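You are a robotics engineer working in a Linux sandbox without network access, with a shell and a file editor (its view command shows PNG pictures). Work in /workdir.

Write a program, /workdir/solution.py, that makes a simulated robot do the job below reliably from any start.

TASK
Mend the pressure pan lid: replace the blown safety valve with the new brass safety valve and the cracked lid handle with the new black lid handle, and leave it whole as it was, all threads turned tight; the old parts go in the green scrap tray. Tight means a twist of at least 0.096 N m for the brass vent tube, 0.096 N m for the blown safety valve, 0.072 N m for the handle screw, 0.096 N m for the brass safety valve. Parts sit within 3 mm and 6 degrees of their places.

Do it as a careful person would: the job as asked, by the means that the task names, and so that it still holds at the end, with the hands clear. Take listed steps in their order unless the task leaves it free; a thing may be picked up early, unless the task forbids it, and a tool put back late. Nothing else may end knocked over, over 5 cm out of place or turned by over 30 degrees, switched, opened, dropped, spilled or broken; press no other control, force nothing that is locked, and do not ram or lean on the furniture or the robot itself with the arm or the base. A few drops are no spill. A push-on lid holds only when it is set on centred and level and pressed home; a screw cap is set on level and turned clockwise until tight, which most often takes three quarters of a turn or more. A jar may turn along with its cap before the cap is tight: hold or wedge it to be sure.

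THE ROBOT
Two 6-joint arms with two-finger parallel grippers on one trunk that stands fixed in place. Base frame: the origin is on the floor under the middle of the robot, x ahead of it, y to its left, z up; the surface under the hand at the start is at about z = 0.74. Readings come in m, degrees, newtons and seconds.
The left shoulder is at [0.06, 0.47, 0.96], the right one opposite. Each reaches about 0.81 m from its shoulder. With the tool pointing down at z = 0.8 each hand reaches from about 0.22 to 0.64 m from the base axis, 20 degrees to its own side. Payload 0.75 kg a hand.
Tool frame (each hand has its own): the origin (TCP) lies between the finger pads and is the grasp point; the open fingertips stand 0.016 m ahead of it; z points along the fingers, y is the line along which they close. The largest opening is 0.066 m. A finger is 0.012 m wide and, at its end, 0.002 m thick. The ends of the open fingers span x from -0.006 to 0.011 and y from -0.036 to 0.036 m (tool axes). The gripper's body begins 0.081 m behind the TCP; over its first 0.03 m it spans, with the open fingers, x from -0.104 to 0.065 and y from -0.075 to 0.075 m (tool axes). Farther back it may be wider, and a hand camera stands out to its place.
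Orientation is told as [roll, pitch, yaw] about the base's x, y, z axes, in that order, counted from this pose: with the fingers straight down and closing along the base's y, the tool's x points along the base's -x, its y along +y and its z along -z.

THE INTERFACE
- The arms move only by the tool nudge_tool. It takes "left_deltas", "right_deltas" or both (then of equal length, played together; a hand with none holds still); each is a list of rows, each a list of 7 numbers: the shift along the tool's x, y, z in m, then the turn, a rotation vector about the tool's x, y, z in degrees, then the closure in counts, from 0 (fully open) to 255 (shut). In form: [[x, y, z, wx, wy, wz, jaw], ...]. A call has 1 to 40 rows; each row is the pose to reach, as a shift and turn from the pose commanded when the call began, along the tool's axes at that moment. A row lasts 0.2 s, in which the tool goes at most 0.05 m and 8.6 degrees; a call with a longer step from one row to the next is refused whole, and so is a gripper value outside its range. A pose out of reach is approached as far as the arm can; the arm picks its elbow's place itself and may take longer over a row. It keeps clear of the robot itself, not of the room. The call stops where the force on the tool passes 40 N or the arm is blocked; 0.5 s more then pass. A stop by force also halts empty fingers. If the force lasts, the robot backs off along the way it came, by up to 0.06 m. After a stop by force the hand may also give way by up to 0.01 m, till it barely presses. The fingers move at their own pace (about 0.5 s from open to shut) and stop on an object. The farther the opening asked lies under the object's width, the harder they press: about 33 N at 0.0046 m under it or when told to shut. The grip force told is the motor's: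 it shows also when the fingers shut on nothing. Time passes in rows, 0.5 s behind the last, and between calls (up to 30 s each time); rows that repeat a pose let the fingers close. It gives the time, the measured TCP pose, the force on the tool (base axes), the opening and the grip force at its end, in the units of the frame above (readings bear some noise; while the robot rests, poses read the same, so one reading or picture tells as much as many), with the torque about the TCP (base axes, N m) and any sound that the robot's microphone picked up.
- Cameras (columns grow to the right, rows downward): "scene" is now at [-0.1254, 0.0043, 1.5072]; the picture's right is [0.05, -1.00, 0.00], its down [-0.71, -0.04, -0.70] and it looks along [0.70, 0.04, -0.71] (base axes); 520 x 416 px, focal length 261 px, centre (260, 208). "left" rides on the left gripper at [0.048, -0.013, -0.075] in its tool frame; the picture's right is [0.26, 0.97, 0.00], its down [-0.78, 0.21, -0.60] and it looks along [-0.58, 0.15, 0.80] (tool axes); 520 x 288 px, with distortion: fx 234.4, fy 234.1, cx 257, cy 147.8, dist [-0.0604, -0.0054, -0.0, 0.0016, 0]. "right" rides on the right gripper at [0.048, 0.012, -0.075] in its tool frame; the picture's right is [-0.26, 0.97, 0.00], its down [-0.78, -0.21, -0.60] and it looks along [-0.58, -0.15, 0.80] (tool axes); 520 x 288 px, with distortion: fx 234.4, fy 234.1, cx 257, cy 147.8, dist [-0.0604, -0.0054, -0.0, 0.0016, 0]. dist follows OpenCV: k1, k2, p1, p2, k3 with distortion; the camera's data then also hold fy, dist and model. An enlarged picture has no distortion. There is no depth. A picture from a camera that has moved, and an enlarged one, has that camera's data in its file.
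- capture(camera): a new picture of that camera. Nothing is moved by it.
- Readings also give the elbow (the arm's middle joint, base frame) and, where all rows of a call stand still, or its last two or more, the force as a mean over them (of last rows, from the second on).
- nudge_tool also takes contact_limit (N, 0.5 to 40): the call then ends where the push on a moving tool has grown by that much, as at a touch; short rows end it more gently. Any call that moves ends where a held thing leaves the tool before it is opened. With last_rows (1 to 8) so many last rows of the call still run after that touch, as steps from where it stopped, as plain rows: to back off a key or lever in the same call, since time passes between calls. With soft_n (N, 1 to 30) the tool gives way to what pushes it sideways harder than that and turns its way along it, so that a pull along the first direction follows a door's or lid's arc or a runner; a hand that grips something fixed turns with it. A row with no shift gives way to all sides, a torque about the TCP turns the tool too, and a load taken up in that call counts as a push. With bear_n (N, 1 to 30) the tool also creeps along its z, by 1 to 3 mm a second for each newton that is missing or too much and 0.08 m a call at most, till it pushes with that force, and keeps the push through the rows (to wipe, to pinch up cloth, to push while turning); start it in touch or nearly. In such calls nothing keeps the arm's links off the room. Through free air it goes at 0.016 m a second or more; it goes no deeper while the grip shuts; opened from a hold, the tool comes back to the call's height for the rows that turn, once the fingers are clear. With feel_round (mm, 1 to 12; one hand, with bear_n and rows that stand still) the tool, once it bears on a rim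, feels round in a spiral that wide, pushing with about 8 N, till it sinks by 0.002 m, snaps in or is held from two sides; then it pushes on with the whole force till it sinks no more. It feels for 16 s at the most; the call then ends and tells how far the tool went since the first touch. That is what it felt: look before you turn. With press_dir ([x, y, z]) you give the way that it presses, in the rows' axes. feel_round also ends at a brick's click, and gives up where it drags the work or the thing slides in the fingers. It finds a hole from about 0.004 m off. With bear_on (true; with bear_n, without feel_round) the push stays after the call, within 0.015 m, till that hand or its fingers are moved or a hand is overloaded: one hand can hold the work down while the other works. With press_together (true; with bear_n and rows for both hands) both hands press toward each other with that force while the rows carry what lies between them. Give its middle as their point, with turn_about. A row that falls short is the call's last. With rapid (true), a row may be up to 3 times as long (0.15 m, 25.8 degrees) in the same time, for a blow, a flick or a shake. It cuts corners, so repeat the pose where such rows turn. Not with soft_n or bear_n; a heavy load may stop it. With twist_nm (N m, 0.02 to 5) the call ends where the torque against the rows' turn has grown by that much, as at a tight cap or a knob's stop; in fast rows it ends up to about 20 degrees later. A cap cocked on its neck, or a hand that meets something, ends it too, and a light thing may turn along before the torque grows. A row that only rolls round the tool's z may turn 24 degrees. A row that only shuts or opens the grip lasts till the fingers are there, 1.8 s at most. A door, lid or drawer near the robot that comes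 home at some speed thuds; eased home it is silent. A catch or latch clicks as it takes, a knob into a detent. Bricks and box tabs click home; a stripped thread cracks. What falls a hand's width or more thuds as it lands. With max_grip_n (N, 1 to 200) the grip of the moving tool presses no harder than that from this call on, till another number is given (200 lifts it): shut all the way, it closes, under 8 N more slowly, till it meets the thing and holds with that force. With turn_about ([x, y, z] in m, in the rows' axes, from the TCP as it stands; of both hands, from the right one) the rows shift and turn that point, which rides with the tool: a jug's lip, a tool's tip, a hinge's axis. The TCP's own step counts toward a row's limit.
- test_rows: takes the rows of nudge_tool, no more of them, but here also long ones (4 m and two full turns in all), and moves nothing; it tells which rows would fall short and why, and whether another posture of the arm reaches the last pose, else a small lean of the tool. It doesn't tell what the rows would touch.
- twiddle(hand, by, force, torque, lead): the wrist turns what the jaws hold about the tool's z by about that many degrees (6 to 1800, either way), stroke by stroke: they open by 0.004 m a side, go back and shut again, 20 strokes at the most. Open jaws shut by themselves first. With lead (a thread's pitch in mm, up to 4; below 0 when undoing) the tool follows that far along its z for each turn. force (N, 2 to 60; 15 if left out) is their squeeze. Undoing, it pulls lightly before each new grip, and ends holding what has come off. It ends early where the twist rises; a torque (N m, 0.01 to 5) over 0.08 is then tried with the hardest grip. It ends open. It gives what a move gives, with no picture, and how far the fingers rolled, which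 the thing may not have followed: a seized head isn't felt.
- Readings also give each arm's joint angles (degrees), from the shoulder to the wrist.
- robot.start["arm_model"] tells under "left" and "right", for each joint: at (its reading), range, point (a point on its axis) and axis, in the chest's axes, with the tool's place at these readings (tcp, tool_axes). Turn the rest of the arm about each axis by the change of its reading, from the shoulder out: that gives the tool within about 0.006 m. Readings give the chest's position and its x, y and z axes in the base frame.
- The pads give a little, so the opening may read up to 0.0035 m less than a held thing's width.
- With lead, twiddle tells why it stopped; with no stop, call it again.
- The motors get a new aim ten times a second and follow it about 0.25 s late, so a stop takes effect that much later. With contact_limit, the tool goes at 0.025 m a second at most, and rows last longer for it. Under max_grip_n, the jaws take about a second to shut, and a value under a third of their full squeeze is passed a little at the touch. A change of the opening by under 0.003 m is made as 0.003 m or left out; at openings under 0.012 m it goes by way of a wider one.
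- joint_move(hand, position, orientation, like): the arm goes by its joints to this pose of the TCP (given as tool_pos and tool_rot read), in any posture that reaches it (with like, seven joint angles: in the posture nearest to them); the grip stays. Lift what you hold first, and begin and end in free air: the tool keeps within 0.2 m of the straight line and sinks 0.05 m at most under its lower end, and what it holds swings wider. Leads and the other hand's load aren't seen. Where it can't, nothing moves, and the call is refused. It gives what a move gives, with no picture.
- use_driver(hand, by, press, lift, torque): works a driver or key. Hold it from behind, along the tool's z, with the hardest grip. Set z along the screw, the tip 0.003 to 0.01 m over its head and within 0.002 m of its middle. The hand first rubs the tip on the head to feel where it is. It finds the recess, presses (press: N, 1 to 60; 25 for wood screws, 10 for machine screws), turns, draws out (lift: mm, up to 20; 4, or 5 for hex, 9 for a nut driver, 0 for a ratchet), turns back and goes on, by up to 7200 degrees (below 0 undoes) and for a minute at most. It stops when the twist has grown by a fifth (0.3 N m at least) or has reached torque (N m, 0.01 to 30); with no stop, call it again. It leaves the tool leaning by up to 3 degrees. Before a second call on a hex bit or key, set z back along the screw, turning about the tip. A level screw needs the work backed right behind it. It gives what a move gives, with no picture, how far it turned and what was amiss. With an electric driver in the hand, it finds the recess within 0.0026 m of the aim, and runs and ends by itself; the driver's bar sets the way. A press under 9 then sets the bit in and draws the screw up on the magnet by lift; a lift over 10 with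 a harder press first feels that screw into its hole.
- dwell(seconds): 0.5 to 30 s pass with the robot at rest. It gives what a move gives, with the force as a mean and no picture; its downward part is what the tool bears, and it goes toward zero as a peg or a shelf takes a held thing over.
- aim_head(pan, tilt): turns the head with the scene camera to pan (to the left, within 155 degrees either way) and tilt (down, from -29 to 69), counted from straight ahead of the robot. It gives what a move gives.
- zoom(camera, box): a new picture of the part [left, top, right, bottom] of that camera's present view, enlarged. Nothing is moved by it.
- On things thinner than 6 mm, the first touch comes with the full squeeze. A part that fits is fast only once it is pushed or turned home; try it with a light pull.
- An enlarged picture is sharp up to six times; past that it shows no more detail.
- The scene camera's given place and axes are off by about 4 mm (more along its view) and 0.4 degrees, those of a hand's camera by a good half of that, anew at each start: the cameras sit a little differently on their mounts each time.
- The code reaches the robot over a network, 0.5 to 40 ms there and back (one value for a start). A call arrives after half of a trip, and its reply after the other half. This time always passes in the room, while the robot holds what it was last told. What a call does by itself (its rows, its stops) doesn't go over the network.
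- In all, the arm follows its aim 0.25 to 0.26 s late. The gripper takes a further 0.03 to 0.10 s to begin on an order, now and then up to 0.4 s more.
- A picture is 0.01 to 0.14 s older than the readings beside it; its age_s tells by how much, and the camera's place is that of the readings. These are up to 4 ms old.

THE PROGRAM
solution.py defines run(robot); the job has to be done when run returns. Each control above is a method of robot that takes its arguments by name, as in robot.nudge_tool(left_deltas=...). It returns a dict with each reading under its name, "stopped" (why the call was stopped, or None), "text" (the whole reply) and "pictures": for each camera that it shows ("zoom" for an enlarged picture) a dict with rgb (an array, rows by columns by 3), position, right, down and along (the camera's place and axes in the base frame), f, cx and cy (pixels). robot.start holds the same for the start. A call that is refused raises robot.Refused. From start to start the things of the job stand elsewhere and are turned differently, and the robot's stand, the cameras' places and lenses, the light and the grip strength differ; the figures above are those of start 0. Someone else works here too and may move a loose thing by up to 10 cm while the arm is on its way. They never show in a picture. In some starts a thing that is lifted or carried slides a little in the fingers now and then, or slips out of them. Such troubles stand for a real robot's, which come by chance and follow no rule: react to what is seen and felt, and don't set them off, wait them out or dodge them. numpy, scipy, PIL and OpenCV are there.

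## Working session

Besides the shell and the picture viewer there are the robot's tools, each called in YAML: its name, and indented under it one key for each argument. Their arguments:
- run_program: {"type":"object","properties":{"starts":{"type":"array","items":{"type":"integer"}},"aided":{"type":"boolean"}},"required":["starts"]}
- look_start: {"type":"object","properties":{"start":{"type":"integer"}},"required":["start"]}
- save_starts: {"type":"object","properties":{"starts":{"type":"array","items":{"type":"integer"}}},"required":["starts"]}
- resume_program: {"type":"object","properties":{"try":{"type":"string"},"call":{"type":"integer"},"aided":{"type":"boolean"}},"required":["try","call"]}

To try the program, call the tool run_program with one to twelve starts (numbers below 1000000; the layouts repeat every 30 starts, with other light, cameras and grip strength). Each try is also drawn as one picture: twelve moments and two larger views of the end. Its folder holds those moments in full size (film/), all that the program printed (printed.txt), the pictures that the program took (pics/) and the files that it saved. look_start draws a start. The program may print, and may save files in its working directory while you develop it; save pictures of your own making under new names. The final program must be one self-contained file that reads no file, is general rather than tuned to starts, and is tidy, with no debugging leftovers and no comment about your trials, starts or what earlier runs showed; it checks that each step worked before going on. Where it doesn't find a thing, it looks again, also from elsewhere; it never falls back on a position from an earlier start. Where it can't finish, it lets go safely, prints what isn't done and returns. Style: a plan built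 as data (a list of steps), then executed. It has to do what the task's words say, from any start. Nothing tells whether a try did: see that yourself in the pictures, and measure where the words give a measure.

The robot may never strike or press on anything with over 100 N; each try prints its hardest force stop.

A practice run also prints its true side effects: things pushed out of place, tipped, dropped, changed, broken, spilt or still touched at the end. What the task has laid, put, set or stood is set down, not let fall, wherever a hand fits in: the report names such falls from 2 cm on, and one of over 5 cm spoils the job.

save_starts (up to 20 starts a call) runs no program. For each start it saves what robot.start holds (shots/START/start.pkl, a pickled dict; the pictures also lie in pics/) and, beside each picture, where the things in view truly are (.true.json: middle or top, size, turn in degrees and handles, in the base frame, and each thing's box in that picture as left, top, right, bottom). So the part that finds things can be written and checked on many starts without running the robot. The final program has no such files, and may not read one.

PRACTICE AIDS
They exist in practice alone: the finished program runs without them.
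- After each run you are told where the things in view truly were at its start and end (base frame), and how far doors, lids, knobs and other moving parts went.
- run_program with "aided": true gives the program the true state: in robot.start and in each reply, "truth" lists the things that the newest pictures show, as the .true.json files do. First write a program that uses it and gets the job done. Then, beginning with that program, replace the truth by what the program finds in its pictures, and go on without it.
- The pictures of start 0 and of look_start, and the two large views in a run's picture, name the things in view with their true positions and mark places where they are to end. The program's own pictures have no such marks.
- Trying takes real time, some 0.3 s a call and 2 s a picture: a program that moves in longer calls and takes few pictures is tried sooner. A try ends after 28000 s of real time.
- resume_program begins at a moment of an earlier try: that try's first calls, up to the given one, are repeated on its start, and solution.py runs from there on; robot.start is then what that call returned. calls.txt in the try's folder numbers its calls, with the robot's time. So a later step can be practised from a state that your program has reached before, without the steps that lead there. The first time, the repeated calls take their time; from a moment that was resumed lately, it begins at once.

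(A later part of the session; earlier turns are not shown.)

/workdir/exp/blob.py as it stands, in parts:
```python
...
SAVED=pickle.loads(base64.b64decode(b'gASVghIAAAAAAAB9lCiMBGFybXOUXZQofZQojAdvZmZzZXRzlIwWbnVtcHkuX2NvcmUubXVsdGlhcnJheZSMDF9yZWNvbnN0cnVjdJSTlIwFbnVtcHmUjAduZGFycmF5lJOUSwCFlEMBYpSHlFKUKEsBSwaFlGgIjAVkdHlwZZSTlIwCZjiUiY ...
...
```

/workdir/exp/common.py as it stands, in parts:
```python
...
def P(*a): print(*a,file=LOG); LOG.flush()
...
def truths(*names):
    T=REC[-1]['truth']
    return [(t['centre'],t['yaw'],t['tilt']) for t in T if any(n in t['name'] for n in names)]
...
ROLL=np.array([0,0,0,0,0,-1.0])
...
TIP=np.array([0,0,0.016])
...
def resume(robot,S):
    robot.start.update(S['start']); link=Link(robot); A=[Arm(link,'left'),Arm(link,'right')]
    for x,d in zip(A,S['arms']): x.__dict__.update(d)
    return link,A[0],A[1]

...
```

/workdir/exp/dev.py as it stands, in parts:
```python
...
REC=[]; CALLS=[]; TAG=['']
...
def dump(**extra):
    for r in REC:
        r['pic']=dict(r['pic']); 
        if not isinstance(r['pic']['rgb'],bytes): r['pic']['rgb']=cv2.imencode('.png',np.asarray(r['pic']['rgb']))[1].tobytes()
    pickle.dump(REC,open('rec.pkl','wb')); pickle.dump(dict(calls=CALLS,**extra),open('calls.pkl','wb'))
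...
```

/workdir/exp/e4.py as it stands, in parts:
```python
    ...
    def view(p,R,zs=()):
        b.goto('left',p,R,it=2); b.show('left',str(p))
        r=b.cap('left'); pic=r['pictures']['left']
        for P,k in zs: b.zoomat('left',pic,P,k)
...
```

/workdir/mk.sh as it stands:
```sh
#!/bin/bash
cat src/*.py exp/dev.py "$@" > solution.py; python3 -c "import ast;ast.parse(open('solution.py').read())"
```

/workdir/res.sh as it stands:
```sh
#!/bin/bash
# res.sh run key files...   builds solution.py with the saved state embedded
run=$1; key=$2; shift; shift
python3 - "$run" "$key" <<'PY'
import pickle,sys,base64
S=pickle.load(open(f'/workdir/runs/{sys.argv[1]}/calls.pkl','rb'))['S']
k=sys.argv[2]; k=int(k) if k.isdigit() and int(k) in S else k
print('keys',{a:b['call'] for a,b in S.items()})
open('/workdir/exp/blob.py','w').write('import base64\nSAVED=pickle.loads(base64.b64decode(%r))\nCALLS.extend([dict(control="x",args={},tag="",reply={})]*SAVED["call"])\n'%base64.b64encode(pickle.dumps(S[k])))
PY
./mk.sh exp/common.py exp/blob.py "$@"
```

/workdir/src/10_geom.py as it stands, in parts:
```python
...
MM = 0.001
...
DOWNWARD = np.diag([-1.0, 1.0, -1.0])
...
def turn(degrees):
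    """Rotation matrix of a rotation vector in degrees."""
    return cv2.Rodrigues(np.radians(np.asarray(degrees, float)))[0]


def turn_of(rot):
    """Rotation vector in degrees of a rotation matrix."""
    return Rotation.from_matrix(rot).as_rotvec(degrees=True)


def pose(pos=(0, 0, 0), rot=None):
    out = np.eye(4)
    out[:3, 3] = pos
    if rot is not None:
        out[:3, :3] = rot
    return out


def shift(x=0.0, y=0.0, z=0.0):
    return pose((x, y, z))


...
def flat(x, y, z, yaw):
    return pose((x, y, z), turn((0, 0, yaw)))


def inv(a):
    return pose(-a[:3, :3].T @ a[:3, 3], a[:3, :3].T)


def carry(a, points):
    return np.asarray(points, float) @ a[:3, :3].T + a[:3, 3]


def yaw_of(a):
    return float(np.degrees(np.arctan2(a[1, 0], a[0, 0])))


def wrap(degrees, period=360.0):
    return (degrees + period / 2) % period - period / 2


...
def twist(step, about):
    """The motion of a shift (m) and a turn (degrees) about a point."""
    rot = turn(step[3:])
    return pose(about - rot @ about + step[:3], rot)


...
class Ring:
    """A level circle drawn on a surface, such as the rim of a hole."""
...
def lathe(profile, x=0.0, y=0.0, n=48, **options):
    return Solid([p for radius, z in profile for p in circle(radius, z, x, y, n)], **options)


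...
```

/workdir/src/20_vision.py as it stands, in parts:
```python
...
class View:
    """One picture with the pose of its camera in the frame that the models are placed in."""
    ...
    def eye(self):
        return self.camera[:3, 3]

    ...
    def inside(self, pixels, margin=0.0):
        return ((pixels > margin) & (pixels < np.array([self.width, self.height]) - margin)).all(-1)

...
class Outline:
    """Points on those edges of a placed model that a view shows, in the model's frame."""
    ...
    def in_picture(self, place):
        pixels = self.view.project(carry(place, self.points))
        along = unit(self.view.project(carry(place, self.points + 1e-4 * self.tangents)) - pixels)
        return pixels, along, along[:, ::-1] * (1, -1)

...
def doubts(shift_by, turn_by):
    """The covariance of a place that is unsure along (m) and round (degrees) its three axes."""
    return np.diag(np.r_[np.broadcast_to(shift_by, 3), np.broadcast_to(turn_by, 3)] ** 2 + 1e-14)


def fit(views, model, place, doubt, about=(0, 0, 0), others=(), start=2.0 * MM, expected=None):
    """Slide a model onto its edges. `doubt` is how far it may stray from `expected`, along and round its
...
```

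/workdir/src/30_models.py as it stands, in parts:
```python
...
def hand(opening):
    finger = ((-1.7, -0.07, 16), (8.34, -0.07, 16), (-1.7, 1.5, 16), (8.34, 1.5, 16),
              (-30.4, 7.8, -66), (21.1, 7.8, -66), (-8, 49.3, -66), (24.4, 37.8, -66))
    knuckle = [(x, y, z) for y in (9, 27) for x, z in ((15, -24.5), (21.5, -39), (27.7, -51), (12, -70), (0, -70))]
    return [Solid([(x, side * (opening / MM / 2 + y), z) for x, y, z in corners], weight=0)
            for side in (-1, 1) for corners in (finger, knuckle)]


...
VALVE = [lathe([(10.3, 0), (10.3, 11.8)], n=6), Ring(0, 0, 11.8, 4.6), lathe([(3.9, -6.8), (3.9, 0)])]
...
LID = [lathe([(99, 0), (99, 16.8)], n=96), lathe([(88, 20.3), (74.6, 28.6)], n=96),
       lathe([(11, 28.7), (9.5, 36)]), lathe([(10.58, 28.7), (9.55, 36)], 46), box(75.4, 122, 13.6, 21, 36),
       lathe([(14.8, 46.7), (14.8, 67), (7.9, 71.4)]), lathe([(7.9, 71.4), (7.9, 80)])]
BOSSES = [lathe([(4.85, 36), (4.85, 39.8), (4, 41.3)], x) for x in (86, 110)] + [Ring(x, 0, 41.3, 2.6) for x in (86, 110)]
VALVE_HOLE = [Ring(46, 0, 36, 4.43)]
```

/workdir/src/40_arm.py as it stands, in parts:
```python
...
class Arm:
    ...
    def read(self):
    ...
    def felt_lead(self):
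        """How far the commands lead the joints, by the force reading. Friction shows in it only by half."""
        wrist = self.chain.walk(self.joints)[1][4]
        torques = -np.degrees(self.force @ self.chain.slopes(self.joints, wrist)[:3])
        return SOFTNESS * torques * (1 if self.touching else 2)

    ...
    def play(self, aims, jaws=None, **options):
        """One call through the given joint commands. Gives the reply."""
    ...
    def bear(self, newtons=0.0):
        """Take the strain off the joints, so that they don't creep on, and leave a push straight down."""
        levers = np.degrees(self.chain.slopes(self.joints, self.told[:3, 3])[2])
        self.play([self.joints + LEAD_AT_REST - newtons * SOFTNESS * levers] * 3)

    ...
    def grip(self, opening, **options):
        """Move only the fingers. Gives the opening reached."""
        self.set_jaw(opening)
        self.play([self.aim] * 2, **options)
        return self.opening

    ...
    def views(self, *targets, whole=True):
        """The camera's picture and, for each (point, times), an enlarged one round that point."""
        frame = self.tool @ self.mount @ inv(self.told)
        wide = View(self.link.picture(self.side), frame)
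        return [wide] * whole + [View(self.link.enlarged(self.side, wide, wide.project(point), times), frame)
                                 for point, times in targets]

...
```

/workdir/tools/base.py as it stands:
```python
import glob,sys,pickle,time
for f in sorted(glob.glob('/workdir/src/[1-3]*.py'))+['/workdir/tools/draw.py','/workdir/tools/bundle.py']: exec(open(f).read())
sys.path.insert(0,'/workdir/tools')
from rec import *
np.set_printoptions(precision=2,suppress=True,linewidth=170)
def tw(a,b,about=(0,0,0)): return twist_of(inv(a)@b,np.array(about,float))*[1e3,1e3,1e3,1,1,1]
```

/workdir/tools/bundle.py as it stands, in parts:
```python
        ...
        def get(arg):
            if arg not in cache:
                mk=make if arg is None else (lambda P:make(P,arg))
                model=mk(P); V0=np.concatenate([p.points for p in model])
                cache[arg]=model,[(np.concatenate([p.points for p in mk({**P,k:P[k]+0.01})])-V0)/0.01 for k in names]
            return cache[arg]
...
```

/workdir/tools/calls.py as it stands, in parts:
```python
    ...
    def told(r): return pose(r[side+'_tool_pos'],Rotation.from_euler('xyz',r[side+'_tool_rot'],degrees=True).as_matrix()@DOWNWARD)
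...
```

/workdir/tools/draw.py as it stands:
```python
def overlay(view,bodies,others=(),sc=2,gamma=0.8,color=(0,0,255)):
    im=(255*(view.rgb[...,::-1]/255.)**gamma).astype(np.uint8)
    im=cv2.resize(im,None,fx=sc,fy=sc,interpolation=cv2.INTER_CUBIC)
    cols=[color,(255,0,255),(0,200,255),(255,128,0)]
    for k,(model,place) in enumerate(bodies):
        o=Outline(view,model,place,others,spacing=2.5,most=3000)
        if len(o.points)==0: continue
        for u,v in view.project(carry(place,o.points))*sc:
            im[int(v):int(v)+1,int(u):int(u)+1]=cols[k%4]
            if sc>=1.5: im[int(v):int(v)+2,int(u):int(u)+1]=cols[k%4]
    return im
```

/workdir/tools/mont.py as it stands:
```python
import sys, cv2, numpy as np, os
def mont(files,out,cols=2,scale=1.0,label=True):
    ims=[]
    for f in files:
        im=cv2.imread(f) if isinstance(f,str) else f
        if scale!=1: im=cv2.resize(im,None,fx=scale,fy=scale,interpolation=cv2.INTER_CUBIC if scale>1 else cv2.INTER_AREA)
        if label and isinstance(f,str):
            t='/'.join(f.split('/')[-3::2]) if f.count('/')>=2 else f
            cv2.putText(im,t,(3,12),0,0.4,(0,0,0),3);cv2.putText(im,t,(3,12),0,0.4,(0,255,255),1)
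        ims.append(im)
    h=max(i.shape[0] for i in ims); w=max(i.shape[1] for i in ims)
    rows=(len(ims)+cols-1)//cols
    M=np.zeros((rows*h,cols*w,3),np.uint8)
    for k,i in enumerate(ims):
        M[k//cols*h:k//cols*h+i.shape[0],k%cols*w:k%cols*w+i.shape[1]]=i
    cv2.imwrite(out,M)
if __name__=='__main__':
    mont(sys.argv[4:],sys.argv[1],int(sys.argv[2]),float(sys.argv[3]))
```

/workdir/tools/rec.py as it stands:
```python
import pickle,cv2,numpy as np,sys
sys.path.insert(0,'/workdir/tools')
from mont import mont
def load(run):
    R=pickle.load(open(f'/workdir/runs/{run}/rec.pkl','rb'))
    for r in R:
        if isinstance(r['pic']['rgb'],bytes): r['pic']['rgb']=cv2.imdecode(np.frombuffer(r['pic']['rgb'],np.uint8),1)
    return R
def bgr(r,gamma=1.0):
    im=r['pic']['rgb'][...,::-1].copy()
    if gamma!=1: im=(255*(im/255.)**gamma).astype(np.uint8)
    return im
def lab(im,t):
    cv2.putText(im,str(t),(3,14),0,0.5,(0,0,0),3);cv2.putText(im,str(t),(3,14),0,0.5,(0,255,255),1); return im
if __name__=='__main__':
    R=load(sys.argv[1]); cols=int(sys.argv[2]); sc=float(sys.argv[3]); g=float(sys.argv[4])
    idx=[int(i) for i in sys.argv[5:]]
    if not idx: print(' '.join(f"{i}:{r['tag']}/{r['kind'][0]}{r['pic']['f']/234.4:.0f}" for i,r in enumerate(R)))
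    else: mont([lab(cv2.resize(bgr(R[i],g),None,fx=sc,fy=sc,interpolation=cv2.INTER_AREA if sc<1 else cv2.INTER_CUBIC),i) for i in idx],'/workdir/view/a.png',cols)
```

```bash
cd /workdir; cat > exp/e19.py <<'E'
def run(robot):
  S={}
  try:
    link,a,b=resume(robot,SAVED); L=SAVED['L']; about=np.array([0.046,0,0.036])
    a.aim=a.joints+a.felt_lead()
    def peek(tag):
        V=a.views(); P(tag,len(CALLS),len(REC)-1,link.now['t'],(carry(inv(L),carry(a.tool,TIP))*1e3),a.force.round(1),a.opening,[t for t in REC[-1]['truth'] if 'blown' in t['name']][0]['yaw'],truths('pan lid')[0],'real',round(_time.time()-T0))
    def tq(r): return round(float(np.array(r['left_torque'])@a.told[:3,2]),3)
    a.play([a.aim-ROLL*15,a.aim-ROLL*30]); a.grip(0); a.touching=True; a.bear(14); peek('press')
    P([t for t in REC[-1]['truth'] if 'blown' in t['name']])
    q0=a.joints[5]; a0=a.aim[5]
    for i in range(20):
        r=a.play([a.aim+ROLL*1.5,a.aim+ROLL*3,a.aim+ROLL*3]); P(i,tq(r),round(q0-a.joints[5],2),round(a0-a.aim[5],2),a.opening,r['stopped'],[k for k in r if 'sound' in k],r['text'][-80:] if 'sound' in r['text'] or 'heard' in r['text'] else '')
        if i%2: peek('t')
    P(r['text'])
    a.bear(0); a.grip(0.028); a.play([a.aim-ROLL*20,a.aim-ROLL*40,a.aim-ROLL*60]);a.grip(0); a.bear(14); peek('press')
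    q0=a.joints[5]; a0=a.aim[5]
    for i in range(20):
        r=a.play([a.aim+ROLL*1.5,a.aim+ROLL*3,a.aim+ROLL*3]); P(i,tq(r),round(q0-a.joints[5],2),round(a0-a.aim[5],2),a.opening,r['stopped'],[k for k in r if 'sound' in k],r['text'][-80:] if 'sound' in r['text'] or 'heard' in r['text'] else '')
        if i%2: peek('t')
    a.bear(0); a.grip(0.028)
  finally: dump(S=S)
E
./res.sh 021_start5 6 exp/e19.py
```

```text
keys {0: 349, 1: 359, 2: 361, 3: 363, 4: 365, 5: 367, 6: 369, 7: 371, 8: 373}
```

resume_program:
  try: "021_start5"
  call: 369
  aided: true

```text
start 5: the program crashed; ended at 757 s after 64 calls; force stops 0; side effects: none; picture: runs/022_start5/film.png
truly, at the start (base frame, m): pressure pan lid middle [0.421, 0.212, 0.76], turned -87.0 degrees; black lid handle middle [0.46, 0.572, 0.773], turned -2.0 degrees; steel hand guard middle [0.425, 0.124, 0.801], turned -87.0 degrees; brass vent tube middle [0.42, 0.224, 0.787], turned -87.0 degrees; small whistle weight middle [0.42, 0.224, 0.802], turned -87.0 degrees; brass safety valve middle [0.311, 0.43, 0.753], turned -100.0 degrees; handle screw middle [0.424, 0.138, 0.785], turned -87.0 degrees; handle screw middle [0.425, 0.114, 0.785], turned -87.0 degrees; blown safety valve middle [0.422, 0.178, 0.779], turned -87.0 degrees; cracked lid handle middle [0.427, 0.08, 0.769], turned -87.0 degrees; scrap tray top [0.437, -0.151, 0.744], turned -87.0 degrees; green scrap tray middle [0.437, -0.151, 0.755], turned -87.0 degrees; cross screwdriver middle [0.456, 0.445, 0.759], turned -2.0 degrees; repair tray middle [0.458, 0.507, 0.76], turned -92.0 degrees
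truly, at the end (base frame, m): pressure pan lid middle [0.386, 0.143, 0.76], turned 53.0 degrees; black lid handle middle [0.46, 0.572, 0.773], turned -2.0 degrees; steel hand guard middle [0.334, 0.019, 0.751], turned -177.0 degrees; small whistle weight middle [0.379, 0.134, 0.802], turned 53.0 degrees; brass safety valve middle [0.311, 0.43, 0.753], turned -100.0 degrees; blown safety valve middle [0.407, 0.17, 0.779], turned 70.0 degrees; cracked lid handle middle [0.41, -0.152, 0.752], turned 0.0 degrees; scrap tray top [0.437, -0.151, 0.744], turned -87.0 degrees; cross screwdriver middle [0.456, 0.445, 0.759], turned -2.0 degrees; repair tray middle [0.458, 0.507, 0.76], turned -92.0 degrees; green scrap tray middle [0.437, -0.151, 0.755], turned -87.0 degrees; pan lid leaflet middle [0.782, 0.138, 0.873], turned -95.0 degrees
Traceback (most recent call last):
  File "solution.py", line 812, in run
    if i%2: peek('t')
            ~~~~^^^^^
  File "solution.py", line 799, in peek
    V=a.views(); P(tag,len(CALLS),len(REC)-1,link.now['t'],(carry(inv(L),carry(a.tool,TIP))*1e3),a.force.round(1),a.opening,[t for t in REC[-1]['truth'] if 'blown' in t['name']][0]['yaw'],truths('pan lid')[0],'real',round(_time.time()-T0))
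                                                                                                                            ~~~~~~~~~~~~~~~~~~~~~~~~~~~~~~~~~~~~~~~~~~~~~~~~~~~~~^^^
IndexError: list index out of range
```

```bash
cd /workdir; cat runs/022_start5/log.txt | cut -c1-700
```

```text
press 373 0 710.5 [44.93  1.55 39.43] [ 0.7 -0.4 10.2] 0.0169 101.0 ([0.39, 0.145, 0.76], 56.0, 0) real 55
[{'name': 'blown safety valve', 'centre': [0.41, 0.174, 0.779], 'size': [0.021, 0.018, 0.019], 'yaw': 101.0, 'tilt': 0, 'foot_top_z': [0.769, 0.788]}]
0 -0.05 2.81 3.0 0.0169 None [] 
1 -0.089 5.72 6.0 0.0169 None [] 
t 376 1 712.8 [44.96  1.57 39.35] [ 0.6 -1.5 10.9] 0.0169 95.0 ([0.39, 0.145, 0.76], 56.0, 0) real 58
2 -0.04 8.43 9.0 0.0169 None [] 
3 -0.119 11.66 12.0 0.0169 None [] 
t 379 2 715.0 [44.95  1.56 39.35] [ 0.5 -0.7 11. ] 0.0169 89.0 ([0.39, 0.145, 0.76], 56.0, 0) real 61
4 -0.164 14.14 15.0 0.0169 None [] 
5 -0.157 17.23 18.0 0.0169 None [] 
t 382 3 717.3 [44.89  1.67 39.26] [ 0.8 -1.8 11.4] 0.0169 83.0 ([0.39, 0.145, 0.76], 56.0, 0) real 64
6 -0.163 20.05 21.0 0.0169 None [] 
7 -0.137 23.22 24.0 0.0169 None [] 
t 385 4 719.5 [44.85  1.74 39.26] [ 0.9 -1.4 11.4] 0.0169 77.0 ([0.39, 0.145, 0.76], 56.0, 0) real 67
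8 -0.183 25.93 27.0 0.0169 None [] 
9 -0.229 28.54 30.0 0.0169 None [] 
t 388 5 721.8 [44.84  1.77 39.16] [ 1.3 -1.6 11.3] 0.0169 72.0 ([0.39, 0.145, 0.76], 56.0, 0) real 70
10 -0.438 29.96 33.0 0.0169 None [] 
11 -0.559 32.86 36.0 0.0172 None [] 
t 391 6 724.0 [45.45  1.91 38.96] [-1.2  0.1 10.5] 0.0172 71.0 ([0.39, 0.146, 0.76], 54.0, 0) real 73
12 -0.467 36.45 39.0 0.0176 None [] 
13 -0.546 38.79 42.0 0.0178 None [] 
t 394 7 726.4 [46.28  2.36 38.85] [ 1.  -2.3 14. ] 0.0178 70.0 ([0.389, 0.147, 0.76], 53.0, 0) real 77
14 -0.42 42.4 45.0 0.0183 None [] 
15 -0.463 45.48 48.0 0.0185 None [] 
t 397 8 728.8 [47.02  2.03 38.56] [ 0.2  0.  11.3] 0.0185 70.0 ([0.389, 0.147, 0.76], 53.0, 0) real 79
16 -0.427 48.41 51.0 0.0187 None [] 
17 -0.409 51.92 54.0 0.0189 None [] 
t 400 9 731.0 [48.09  1.66 38.44] [ 3.2 -2.9 10.5] 0.0189 70.0 ([0.389, 0.147, 0.76], 53.0, 0) real 82
18 -0.376 55.07 57.0 0.0189 None [] 
19 -0.158 59.37 60.0 0.0187 None [] 
t 403 10 733.2 [49.07  1.82 38.43] [-1.1  1.5  7.5] 0.0187 70.0 ([0.388, 0.147, 0.76], 53.0, 0) real 85
t: 733.2
left_tool_pos: [0.4113, 0.1743, 0.7941]
left_tool_rot: [-0.2, 1.9, -144.3]
left_wrist_force: [-1.1, 1.5, 7.5]
left_torque: [-0.2, -0.14, 0.15]
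left_opening: 0.0187
left_grip_force: 32.7
left_joint angles: [40.9, 34.3, 0.0, 92.6, -2.4, 52.8, -102.1]
left_elbow: [0.2251, 0.3271, 1.1741]
right_tool_pos: [0.301, -0.3995, 1.0569]
right_tool_rot: [0.6, -2.2, 1.4]
right_wrist_force: [0.3, 0.1, 0.7]
right_torque: [-0.03, 0.0, 0.0]
right_opening: 0.0506
right_grip_force: 0.0
right_joint angles: [16.3, -21.9, 0.0, 112.7, 0.0, 87.0, 14.8]
right_elbow: [0.0061, -0.486, 1.261]
left joints allow a turn about the tool's z of: [70.0, -270.0]
chest position: [0.0001, -0.0001, 0.9601]
chest axes: [[1.0, 0.0, 0.0], [0.0, 1.0, 0.0001], [0.0, -0.0001, 1.0]]
head pan, tilt: [18.1, 58.5]
press 409 11 738.9 [49.37  2.67 37.52] [0.4 0.  8.1] 0.0194 69.0 ([0.39, 0.148, 0.76], 52.0, 0) real 91
0 -0.195 1.22 3.0 0.0194 None [] 
1 -0.101 5.11 6.0 0.0189 None [] 
t 412 12 741.1 [50.19  2.7  37.33] [ 2.2 -1.6 12.1] 0.0189 69.0 ([0.39, 0.148, 0.76], 52.0, 0) real 94
2 -0.004 8.74 9.0 0.0183 None [] 
3 -0.068 11.32 12.0 0.018 None [] 
t 415 13 743.4 [51.51  2.24 37.52] [ 2.  -0.6 13.2] 0.018 69.0 ([0.39, 0.148, 0.76], 52.0, 0) real 97
4 -0.038 14.35 15.0 0.0176 None [] 
5 -0.144 17.09 18.0 0.0174 None [] 
t 418 14 745.7 [52.44  2.31 37.42] [ 0.6  0.7 10.9] 0.0174 69.0 ([0.39, 0.148, 0.76], 52.0, 0) real 100
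6 -0.098 20.01 21.0 0.0169 None [] 
7 -0.129 23.03 24.0 0.0167 None [] 
t 421 15 748.0 [53.21  2.   37.33] [ 2.6 -1.8  9.5] 0.0167 69.0 ([0.39, 0.148, 0.76], 52.0, 0) real 103
8 -0.14 26.0 27.0 0.0169 None [] 
9 -0.186 28.59 30.0 0.0167 None [] 
t 424 16 750.2 [53.92  1.62 37.22] [ 4.7 -2.1  8.7] 0.0167 69.0 ([0.39, 0.148, 0.76], 52.0, 0) real 106
10 -0.228 31.35 33.0 0.0167 None [] 
11 -0.249 33.99 36.0 0.0167 None [] 
t 427 17 752.5 [54.15  1.62 37.02] [ 3.4 -1.2  8.4] 0.0167 69.0 ([0.39, 0.148, 0.76], 52.0, 0) real 109
12 -0.191 37.58 39.0 0.0163 None [] 
13 -0.102 41.26 42.0 0.0158 None [] 
t 430 18 754.7 [55.    1.42 36.91] [ 3.7 -1.2  8.1] 0.0158 70.0 ([0.389, 0.148, 0.76], 52.0, 0) real 112
14 -0.129 44.13 45.0 0.0156 None [] 
15 0.017 47.66 47.76 0.0 stopped in row 3 (left hand): the held thing left the tool; the commanded pose is now the measured one [] 
```

```bash
cd /workdir; cat > tools/an19.py <<'E'
exec(open('/workdir/tools/base.py').read())
import json
for n in range(20):
    T={}
    for f in glob.glob(f'/workdir/shots/{n}/pics/*.true.json'):
        J=json.load(open(f))
        for t in (J if isinstance(J,list) else J.get('things',[])): T[t['name']]=t
    tr=T['repair tray']; R=flat(tr['centre'][0],tr['centre'][1],0.744,wrap(tr['yaw']+90,180))
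    w=T['small whistle weight']; l=T['pressure pan lid']; s=T['green scrap tray']; v=T.get('brass safety valve')
    print(n,'lid',w['centre'][:2],l['yaw'],'tray',tr['centre'][:2],round(yaw_of(R)),'scrap',s['centre'][:2],s['yaw'],'valve',(v['centre'],v['tilt'],(carry(inv(R),v['centre'])*1e3).round(0)) if v else None)
E
python3 tools/an19.py; cat exp/e3.py | head -30; python3 tools/rec.py 004_start3 1 1 1
```

```text
0 lid [0.437, 0.14] -87.0 tray [0.44, 0.405] -2 scrap [0.463, -0.25] -79.0 valve None
import pickle
def run(robot):
    b=Bot(robot); h='left'
    p,R=b.pose(h); cp,cR=p.copy(),R.copy()
    LOG=[]
    def cmd(path,tag,hold=0):
        nonlocal cp,cR
        rows=[[*map(float,cR.T@(P-cp)),*map(float,vr(cR.T@Q)),0] for P,Q in path]
        rows+=[rows[-1]]*hold
        r=b.call('nudge_tool',left_deltas=rows)
        cp,cR=path[-1]
        p,R=b.pose(h)
        LOG.append(dict(tag=tag,cp=cp,cR=cR,p=p,R=R,q=r['left_joint angles'],F=r['left_wrist_force'],T=r['left_torque'],t=r['t']))
        print(tag,r['t'],'cmd',np.round((cp-P0)*1e3,1),'got',np.round((p-P0)*1e3,1),'rot',np.round(vr(R@Q0.T),1),r['left_wrist_force'],r['left_torque'],r['left_joint angles'],r['stopped'] or '')
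    def line(P,Q,n): 
        w=vr(Q@cR.T); return [(cp+(P-cp)*i/n,rv(w*i/n)@cR) for i in range(1,n+1)]
    P0=np.array([0.42,0.10,0.87]); Q0=rpy(0,0,-90)
    cmd(line(P0,Q0,14),'go')
    cmd(line(P0,Q0,1),'wait');cmd(line(P0,Q0,1),'wait',8)
    for ax in range(3):
        for s in [1,2,3,4,6,8,10,9,8,7,6,4,2,0]:
            d=np.zeros(3); d[ax]=s*1e-3
            cmd(line(P0+d,Q0,1),'ax%d'%ax)
    for s in [1,2,3,4,3,2,1,0]:
        cmd(line(P0,rv([0,0,s])@Q0,1),'yaw')
    pickle.dump(LOG,open('log.pkl','wb'))Traceback (most recent call last):
  File "/workdir/tools/an19.py", line 8, in <module>
    tr=T['repair tray']; R=flat(tr['centre'][0],tr['centre'][1],0.744,wrap(tr['yaw']+90,180))
       ~^^^^^^^^^^^^^^^
KeyError: 'repair tray'
Traceback (most recent call last):
  File "/workdir/tools/rec.py", line 16, in <module>
    R=load(sys.argv[1]); cols=int(sys.argv[2]); sc=float(sys.argv[3]); g=float(sys.argv[4])
  File "/workdir/tools/rec.py", line 5, in load
    R=pickle.load(open(f'/workdir/runs/{run}/rec.pkl','rb'))
                  ~~~~^^^^^^^^^^^^^^^^^^^^^^^^^^^^^^^^^^^^^
FileNotFoundError: [Errno 2] No such file or directory: '/workdir/runs/004_start3/rec.pkl'
```

```bash
cd /workdir; ls runs/004_start3 runs/004_start3/pics; tail -32 runs/004_start3/solution.py; python3 - <<'E'
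import json,glob
for f in sorted(glob.glob('/workdir/shots/1/pics/*.true.json')):
    J=json.load(open(f)); print(f,type(J),[t['name'] for t in J])
print(json.load(open('/workdir/shots/1/pics/000_scene.true.json'))[:3])
E
```

```text
runs/004_start3:
calls.txt
film
film.png
pics
printed.txt
solution.py

runs/004_start3/pics:
000_left.json
000_left.png
000_right.json
000_right.png
000_scene.json
000_scene.png
005_scene.json
005_scene.png
006_zoom.json
006_zoom.png
007_zoom.json
007_zoom.png
            p0,Rc=s.pose(h); w=vr(R@Rc.T)
            if i and np.linalg.norm(p-p0)<tol and np.linalg.norm(w)<0.5: break
            r=s.rel(h,np.array(p)-p0,w,**k)
            if r['stopped']: print('STOP',r['stopped']); break
        return s.last
    def show(s,h,tag=''):
        L=s.last
        print(tag,'#%d'%s.n,'t',L['t'],L[h+'_tool_pos'],L[h+'_tool_rot'],'F',L[h+'_wrist_force'],'T',L[h+'_torque'],'op',L[h+'_opening'],L[h+'_grip_force'],'q',L[h+'_joint angles'],L.get('stopped') or '')
    def cap(s,c): return s.call('capture',camera=c)
    def zoom(s,c,box): return s.call('zoom',camera=c,box=[float(b) for b in box])
    def zoomat(s,c,pic,P,k=6):
        d=np.array(P)-pic['position']; z=d@pic['along']
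        u=pic['cx']+pic['f']*(d@pic['right'])/z; v=pic['cy']+pic['f']*(d@pic['down'])/z
        H,W=pic['rgb'].shape[:2]; w=W/k/2; h=H/k/2
        u=np.clip(u,w,W-w); v=np.clip(v,h,H-h)
        return s.zoom(c,[u-w,v-h,u+w,v+h])
def thing(truth,name):
    return [t for t in truth if t['name']==name]
def run(robot):
    b=Bot(robot)
    b.goto('right',np.array([0.3,-0.4,1.05]),rpy(0,0,0),it=1)
    b.goto('left',np.array([0.3,0.15,1.10]),rpy(0,0,0),it=1)
    b.call('aim_head',pan=28,tilt=48)
    r=b.cap('scene'); pic=r['pictures']['scene']
    T=r['truth']
    tray=thing(T,'black lid handle')[0]
    c=np.array(tray['centre'])+[-0.02,-0.06,0]
    r=b.zoomat('scene',pic,c,2.4)
    T=T+r['truth']
    v=thing(T,'brass safety valve')
    print(v[:1])
    if v: b.zoomat('scene',pic,v[0]['centre'],8)Traceback (most recent call last):
  File "<stdin>", line 3, in <module>
TypeError: string indices must be integers, not 'str'
```

```bash
cd /workdir; head -c 600 shots/1/pics/000_scene.true.json; echo; ls shots/1 shots/1/pics; for n in 1 11 19 0; do grep -h "brass safety" runs/*start$n/printed.txt | head -1 | cut -c1-250; done
```

```text
{"time_s": 0.0, "things": [{"name": "pressure pan lid", "centre": [0.484, 0.082, 0.76], "size": [0.221, 0.198, 0.041], "yaw": -119.0, "tilt": 0, "foot_top_z": [0.74, 0.781], "box": [228, 175, 278, 215]}, {"name": "black lid handle", "centre": [0.471, 0.443, 0.773], "size": [0.222, 0.031, 0.057], "yaw": 7.0, "tilt": 0, "foot_top_z": [0.744, 0.801], "box": [154, 164, 175, 205]}, {"name": "steel hand guard", "centre": [0.441, 0.005, 0.801], "size": [0.046, 0.034, 0.022], "yaw": -119.0, "tilt": 0, "foot_top_z": [0.79, 0.812], "box": [267, 193, 282, 203]}, {"name": "small whistle weight", "centre":
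shots/1:
pics
start.pkl

shots/1/pics:
000_left.json
000_left.png
000_left.true.json
000_right.json
000_right.png
000_right.true.json
000_scene.json
000_scene.png
000_scene.true.json
[{'name': 'brass safety valve', 'centre': [0.53, 0.556, 0.749], 'size': [0.021, 0.018, 0.019], 'yaw': 106.0, 'tilt': 0, 'foot_top_z': [0.74, 0.759]}]
[{'name': 'brass safety valve', 'centre': [0.572, 0.607, 0.749], 'size': [0.021, 0.018, 0.019], 'yaw': 93.0, 'tilt': 0, 'foot_top_z': [0.74, 0.759]}]
[{'name': 'brass safety valve', 'centre': [0.523, 0.533, 0.749], 'size': [0.021, 0.018, 0.019], 'yaw': 121.0, 'tilt': 0, 'foot_top_z': [0.74, 0.759]}]
```

```bash
cd /workdir; cat > tools/layouts.py <<'E'
import json,glob
def layout(n):
    n%=30; T={}
    for f in glob.glob(f'/workdir/shots/{n}/pics/*.true.json'):
        for t in json.load(open(f))['things']: T[t['name']]=t
    for f in glob.glob(f'/workdir/runs/004_start{n}/printed.txt'):
        for line in open(f):
            if line.startswith("[{'name': 'brass"): T['brass safety valve']=eval(line)[0]
    h=T['black lid handle']; yaw=wrap(h['yaw'],180)
    R=flat(*h['centre'][:2],0.744,yaw)@shift(0,-0.065,0)
    w=T['small whistle weight']; l=T['pressure pan lid']; s=T['green scrap tray']
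    return dict(tray=R,lid=flat(*w['centre'][:2],0.74,l['yaw']),scrap=flat(*s['centre'][:2],0.744,wrap(s['yaw']+90,180)),valve=T.get('brass safety valve'),T=T)
E
cat > tools/an19.py <<'E'
exec(open('/workdir/tools/base.py').read()); exec(open('/workdir/tools/layouts.py').read())
for n in range(20):
    d=layout(n); v=d['valve']; f=lambda a:(a[:2,3].round(3).tolist(),round(yaw_of(a)))
    print(n,'lid',*f(d['lid']),'tray',*f(d['tray']),'scrap',*f(d['scrap']),'valve',*((v['centre'],v['tilt'],(carry(inv(d['tray']),v['centre'])*1e3).round(0)) if v else [None]))
E
python3 tools/an19.py
```

```text
0 lid [0.437, 0.14] -87 tray [0.44, 0.404] -2 scrap [0.463, -0.25] 11 valve None
1 lid [0.489, 0.092] -119 tray [0.479, 0.378] 7 scrap [0.469, -0.243] 3 valve [0.53, 0.556, 0.749] 0 [ 72. 170.   5.]
2 lid [0.454, 0.114] -117 tray [0.453, 0.408] -3 scrap [0.442, -0.237] 8 valve [0.266, 0.32, 0.749] 0 [-182.  -98.    5.]
3 lid [0.424, 0.125] -57 tray [0.45, 0.406] -4 scrap [0.433, -0.207] -1 valve [0.409, 0.578, 0.749] 90 [-53. 169.   5.]
4 lid [0.449, 0.076] -122 tray [0.514, 0.37] 2 scrap [0.53, -0.251] 1 valve [0.37, 0.379, 0.753] 44 [-144.   14.    9.]
5 lid [0.42, 0.224] -87 tray [0.458, 0.507] -2 scrap [0.437, -0.151] 3 valve [0.311, 0.43, 0.753] 0 [-144.  -82.    9.]
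6 lid [0.471, 0.091] -109 tray [0.436, 0.371] 6 scrap [0.426, -0.296] -4 valve [0.304, 0.38, 0.753] 0 [-130.   22.    9.]
7 lid [0.426, 0.061] -119 tray [0.399, 0.343] 0 scrap [0.425, -0.293] 0 valve [0.404, 0.475, 0.749] 0 [  5. 132.   5.]
8 lid [0.401, 0.222] -65 tray [0.449, 0.506] 6 scrap [0.472, -0.132] 0 valve [0.464, 0.425, 0.758] 134 [  7. -82.  14.]
9 lid [0.467, 0.192] -70 tray [0.498, 0.448] -1 scrap [0.487, -0.151] 0 valve [0.447, 0.574, 0.749] 90 [-53. 125.   5.]
10 lid [0.498, 0.141] -92 tray [0.43, 0.407] 6 scrap [0.466, -0.228] -1 valve [0.272, 0.395, 0.762] 0 [-158.    4.   18.]
11 lid [0.475, 0.166] -97 tray [0.54, 0.454] 1 scrap [0.545, -0.19] 0 valve [0.572, 0.607, 0.749] 0 [ 35. 152.   5.]
12 lid [0.516, 0.139] -126 tray [0.564, 0.417] 1 scrap [0.531, -0.251] -10 valve [0.365, 0.355, 0.749] 0 [-200.  -59.    5.]
13 lid [0.416, 0.103] -115 tray [0.455, 0.418] -3 scrap [0.449, -0.248] 1 valve [0.301, 0.504, 0.762] 0 [-158.   78.   18.]
14 lid [0.442, 0.236] -104 tray [0.445, 0.514] -7 scrap [0.431, -0.152] 5 valve [0.518, 0.501, 0.753] 0 [74. -4.  9.]
15 lid [0.496, 0.219] -109 tray [0.495, 0.5] 0 scrap [0.504, -0.139] 6 valve [0.312, 0.443, 0.749] 0 [-183.  -57.    5.]
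16 lid [0.478, 0.161] -102 tray [0.435, 0.46] -2 scrap [0.475, -0.191] -1 valve [0.316, 0.197, 0.749] 0 [-109. -267.    5.]
17 lid [0.415, 0.131] -100 tray [0.46, 0.406] 0 scrap [0.478, -0.244] -8 valve [0.261, 0.336, 0.749] 90 [-199.  -70.    5.]
18 lid [0.401, 0.12] -106 tray [0.455, 0.404] 5 scrap [0.424, -0.234] -3 valve [0.403, 0.527, 0.749] 90 [-41. 127.   5.]
19 lid [0.445, 0.138] -84 tray [0.447, 0.393] 1 scrap [0.448, -0.228] -2 valve [0.523, 0.533, 0.749] 0 [ 78. 139.   5.]
```

```bash
cd /workdir; python3 - <<'E'
exec(open('/workdir/tools/base.py').read()); exec(open('/workdir/tools/layouts.py').read())
for k,t in layout(5)['T'].items(): print(k,t['size'],t['foot_top_z'])
R=load('019_start5'); print([(i,r['tag'],r['kind']) for i,r in enumerate(R) if r['tag'] in('rack','in scrap')])
import cv2
ims=[cv2.imread('/workdir/runs/004_start5/pics/006_zoom.png'),cv2.imread('/workdir/runs/004_start8/pics/006_zoom.png'),cv2.imread('/workdir/runs/004_start8/pics/005_scene.png')]
ims=[(255*(i/255.)**0.7).astype(np.uint8) for i in ims]+[bgr(R[i],0.6) for i in (0,19,23,25,26,27)]
mont(ims,'/workdir/view/a.png',3)
E
```

```text
pressure pan lid [0.221, 0.198, 0.041] [0.74, 0.781]
black lid handle [0.222, 0.031, 0.057] [0.744, 0.801]
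steel hand guard [0.046, 0.034, 0.022] [0.79, 0.812]
brass vent tube [0.017, 0.015, 0.035] [0.769, 0.804]
small whistle weight [0.03, 0.03, 0.036] [0.784, 0.82]
brass safety valve [0.021, 0.018, 0.019] [0.744, 0.763]
handle screw [0.009, 0.009, 0.022] [0.774, 0.796]
blown safety valve [0.021, 0.018, 0.019] [0.769, 0.788]
cracked lid handle [0.222, 0.031, 0.057] [0.74, 0.797]Traceback (most recent call last):
  File "<stdin>", line 2, in <module>
KeyError: 'foot_top_z'
```

View /workdir/view/a.png

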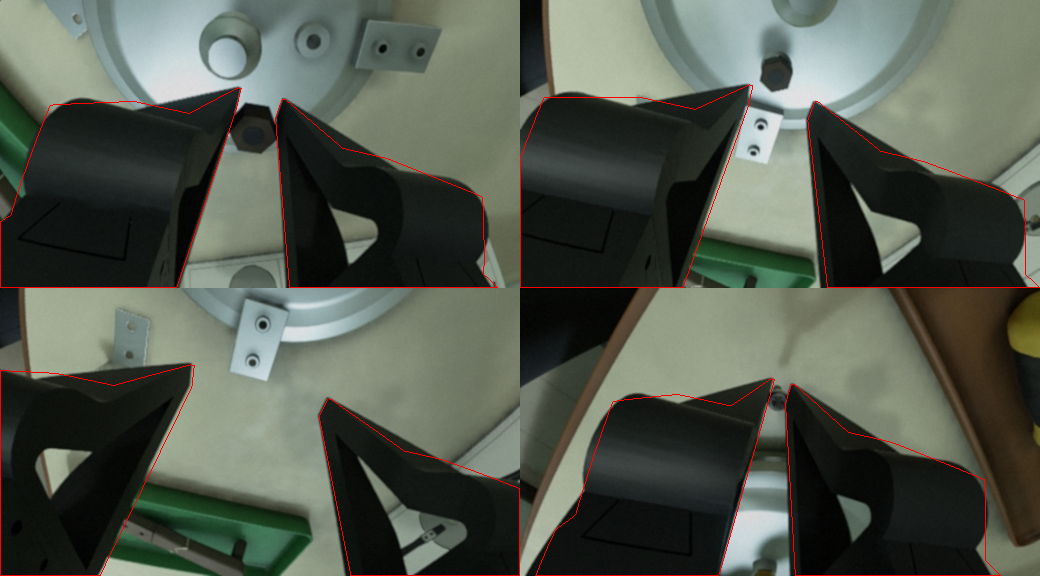

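```bash
cd /workdir; python3 - <<'E'
exec(open('/workdir/tools/base.py').read()); exec(open('/workdir/tools/layouts.py').read())
for k,t in list(layout(5)['T'].items())[9:]: print(k,t['size'],t.get('foot_top_z'))
R=load('019_start5'); I=[i for i,r in enumerate(R) if r['tag'] in('rack','in scrap')]; print(I)
import cv2
ims=[cv2.imread('/workdir/runs/004_start5/pics/006_zoom.png'),cv2.imread('/workdir/runs/004_start8/pics/006_zoom.png'),cv2.imread('/workdir/runs/004_start8/pics/005_scene.png')]
ims=[(255*(i/255.)**0.7).astype(np.uint8) for i in ims]+[bgr(R[i],0.6) for i in (0,19,23,25,26,27)]
mont(ims,'/workdir/view/a.png',3)
E
```

```text
scrap tray [0.152, 0.292] None
green scrap tray [0.16, 0.3, 0.03] [0.74, 0.77]
cross screwdriver [0.204, 0.034, 0.031] [0.744, 0.775]
repair tray [0.22, 0.32, 0.04] [0.74, 0.78]
[0, 19, 20, 21, 22, 23, 24, 25, 26, 27, 28]
```

View /workdir/view/a.png

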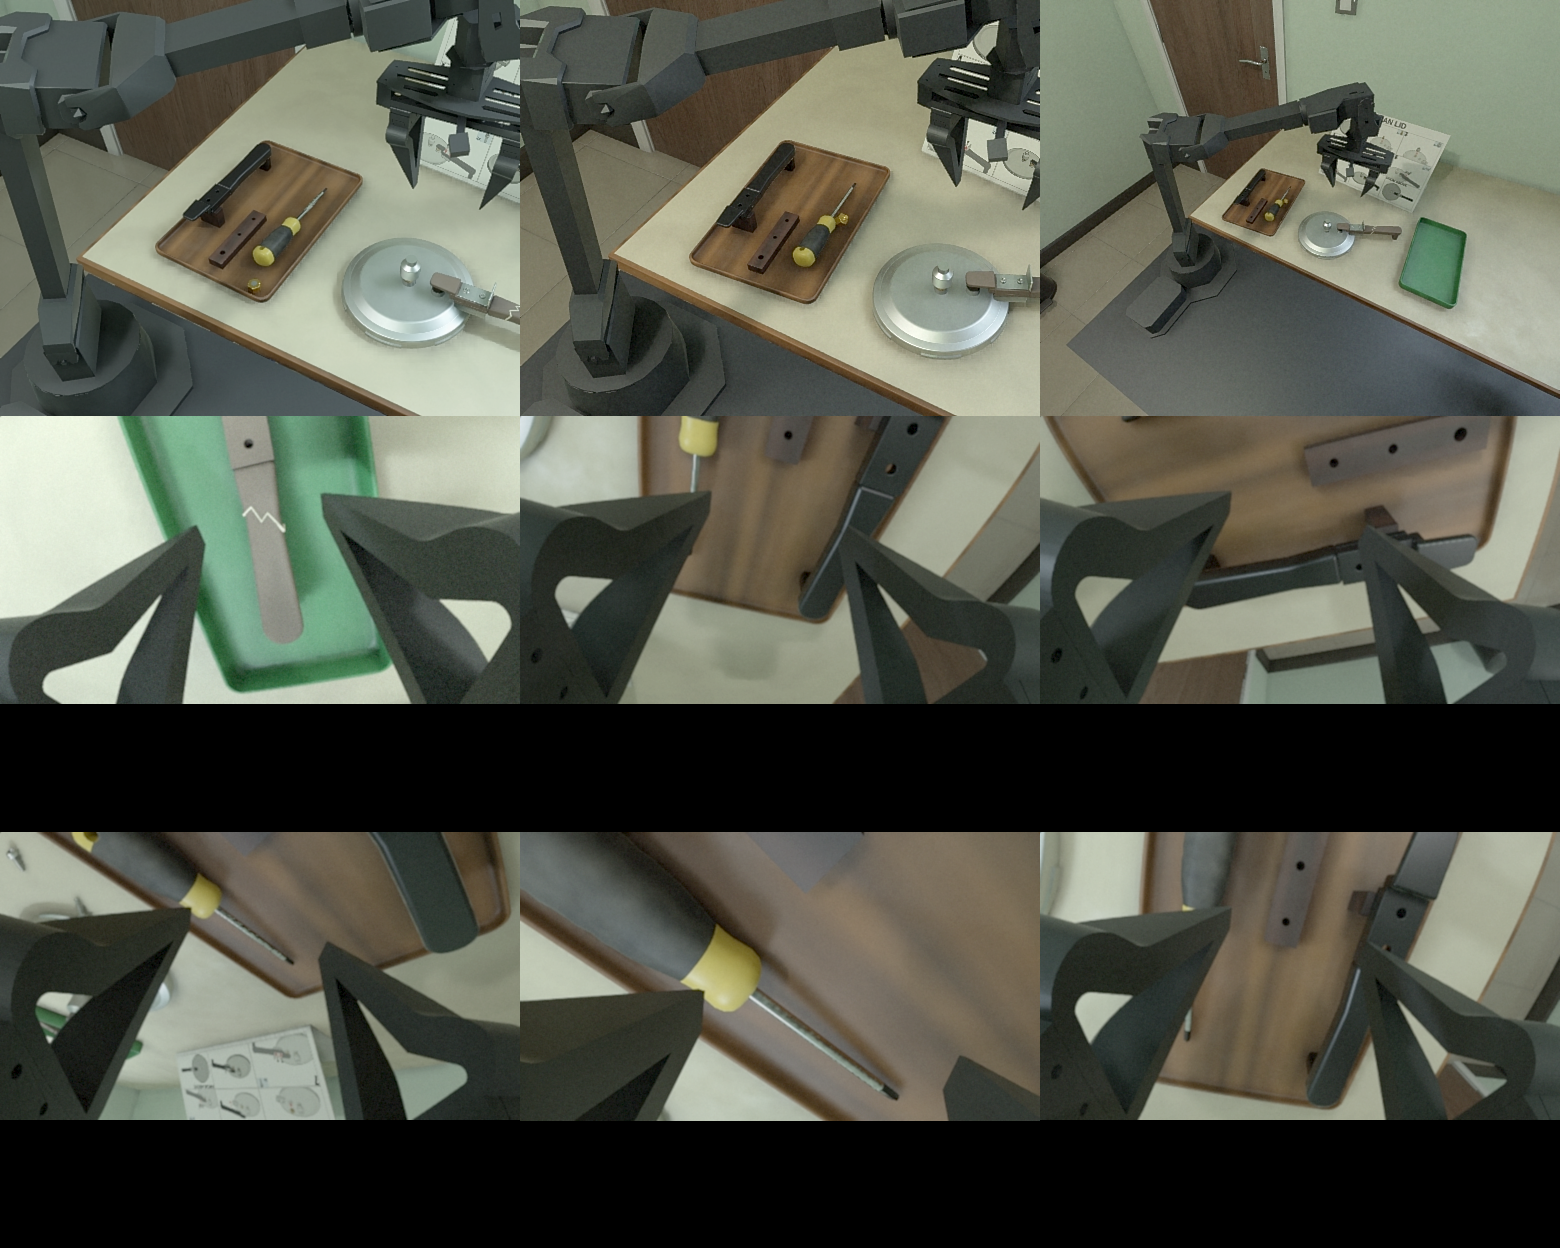

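```bash
cd /workdir; cat > tools/an20.py <<'E'
exec(open('/workdir/tools/base.py').read())
R=load('021_start5'); R0=load('020_start5')
def V(r): return View(r['pic'],inv(r['tool'])@r['frame'])
def lin(self, place, reach):
    pixels, along, across = self.in_picture(place)
    if not hasattr(self.view,'lin'): self.view.lin=cv2.GaussianBlur(self.view.rgb.astype(np.float32),(0,0),0.8)
    line = pixels[:, None] + across[:, None] * np.arange(-reach - 1, reach + 2)[:, None]
    tone = sum(self.view.read(self.view.lin, line + step * along[:, None]) for step in (-1.5, 0, 1.5)) / 3
    level = cv2.blur(tone,(15,1),borderType=cv2.BORDER_REPLICATE)*0+np.median(tone,1,keepdims=True)+22
    strength = np.sqrt((((tone[:, 2:] - tone[:, :-2])/level[:,1:-1]) ** 2).mean(2))
    return pixels, across, strength * self.view.inside(line[:, 1:-1], 1)
old=Outline.contrast
for name,c in(('log',old),('lin',lin)):
  Outline.contrast=c
  for r_ in(10.3,10.39):
    VV=[lathe([(r_, 0), (r_, 11.8)], n=6), Ring(0, 0, 11.8, 4.6), lathe([(3.9, -6.8), (3.9, 0)])]
    for r in (R[0],R0[19],R0[22],R[4],R[6]):
        v=V(r); G=pose((-0.0055,0,0.0150),turn((0,0,-34.6))@DOWNWARD)
        f=fit([v],VV,G,doubts(.003,[1,1,8]),others=[(hand(0.0183),np.eye(4),0.5*MM)])
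        print(name,r_,round(f.score,2),f.place[:3,3]*1e3,turn_of(f.place[:3,:3]@DOWNWARD),end=' | ')
    print()
  for I in((1,2),(3,4),(6,)):
    vs=[View(R[i]['pic'],R[i]['frame']) for i in I]; T=R[I[0]]['tool']; L=flat(0.396,0.130,0.74,69)@twist(np.array([-.00473,-.0004,0,0,0,-1.9]),np.array([.046,0,.036]))
    f=fit(vs,LID+BOSSES+VALVE_HOLE,L,doubts(.003,[1,1,2]),(.046,0,.036),others=[(hand(0.0183),T,1*MM),(VALVE,T@G,1.5*MM)]); print(name,'lid',round(f.score,2),tw(L,f.place,(.046,0,.036)))
print([(r['kind'],round(r['pic']['f'])) for r in R[:8]])
E
python3 tools/an20.py
```

```text
log 10.3 0.94 [-6.39 -0.19 16.5 ] [ -0.11  -0.11 -34.64] | log 10.3 0.64 [-6.44 -1.31 15.66] [ -0.23  -0.45 -33.92] | log 10.3 0.94 [-6.59  0.09 16.7 ] [ -0.06  -0.1  -34.42] | log 10.3 0.71 [-7.26 -1.1  16.64] [ -0.01   0.   -35.34] | log 10.3 0.69 [-7.08 -1.14 16.44] [  0.07   0.01 -34.2 ] | 
log 10.39 0.94 [-6.67 -0.12 16.94] [ -0.09  -0.08 -34.37] | log 10.39 0.68 [-6.76 -1.24 16.18] [ -0.12  -0.61 -33.81] | log 10.39 0.93 [-6.88  0.15 17.14] [ -0.06  -0.06 -34.22] | log 10.39 0.77 [-7.53 -1.03 17.04] [  0.01   0.03 -35.08] | log 10.39 0.68 [-7.26 -1.07 16.77] [  0.11   0.01 -33.96] | 
log lid 0.47 [-0.29 -0.26  0.02 -0.05  0.96  0.19]
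log lid 0.56 [-0.43 -0.12 -0.15 -0.04 -0.09 -0.49]
log lid 0.68 [-0.16  0.11  0.14 -0.44  0.05 -0.11]
lin 10.3 0.94 [-5.96 -0.26 15.84] [ -0.13   0.07 -33.97] | lin 10.3 0.67 [-6.11 -1.37 15.16] [ -0.16  -0.45 -33.81] | lin 10.3 0.93 [-6.16  0.02 16.02] [ -0.12   0.07 -33.75] | lin 10.3 0.72 [-6.77 -1.13 15.86] [  0.     0.05 -35.14] | lin 10.3 0.63 [-6.56 -1.15 15.59] [  0.06   0.02 -33.68] | 
lin 10.39 0.94 [-6.26 -0.2  16.3 ] [ -0.12   0.1  -34.05] | lin 10.39 0.7 [-6.43 -1.3  15.67] [ -0.2   -0.61 -33.87] | lin 10.39 0.92 [-6.45  0.08 16.46] [ -0.12   0.11 -34.01] | lin 10.39 0.71 [-7.02 -1.07 16.22] [ -0.01   0.08 -35.08] | lin 10.39 0.63 [-6.86 -1.09 16.05] [  0.06   0.04 -33.56] | 
lin lid 0.45 [ 0.06 -0.37  0.74 -0.41  0.11  0.25]
lin lid 0.53 [-0.33 -0.11  0.17 -0.14 -0.28 -0.31]
lin lid 0.65 [-0.09  0.15  0.22 -0.41  0.01 -0.05]
[('left', 234), ('zoom', 692), ('left', 234), ('zoom', 682), ('left', 234), ('zoom', 689), ('left', 234), ('left', 234)]
```

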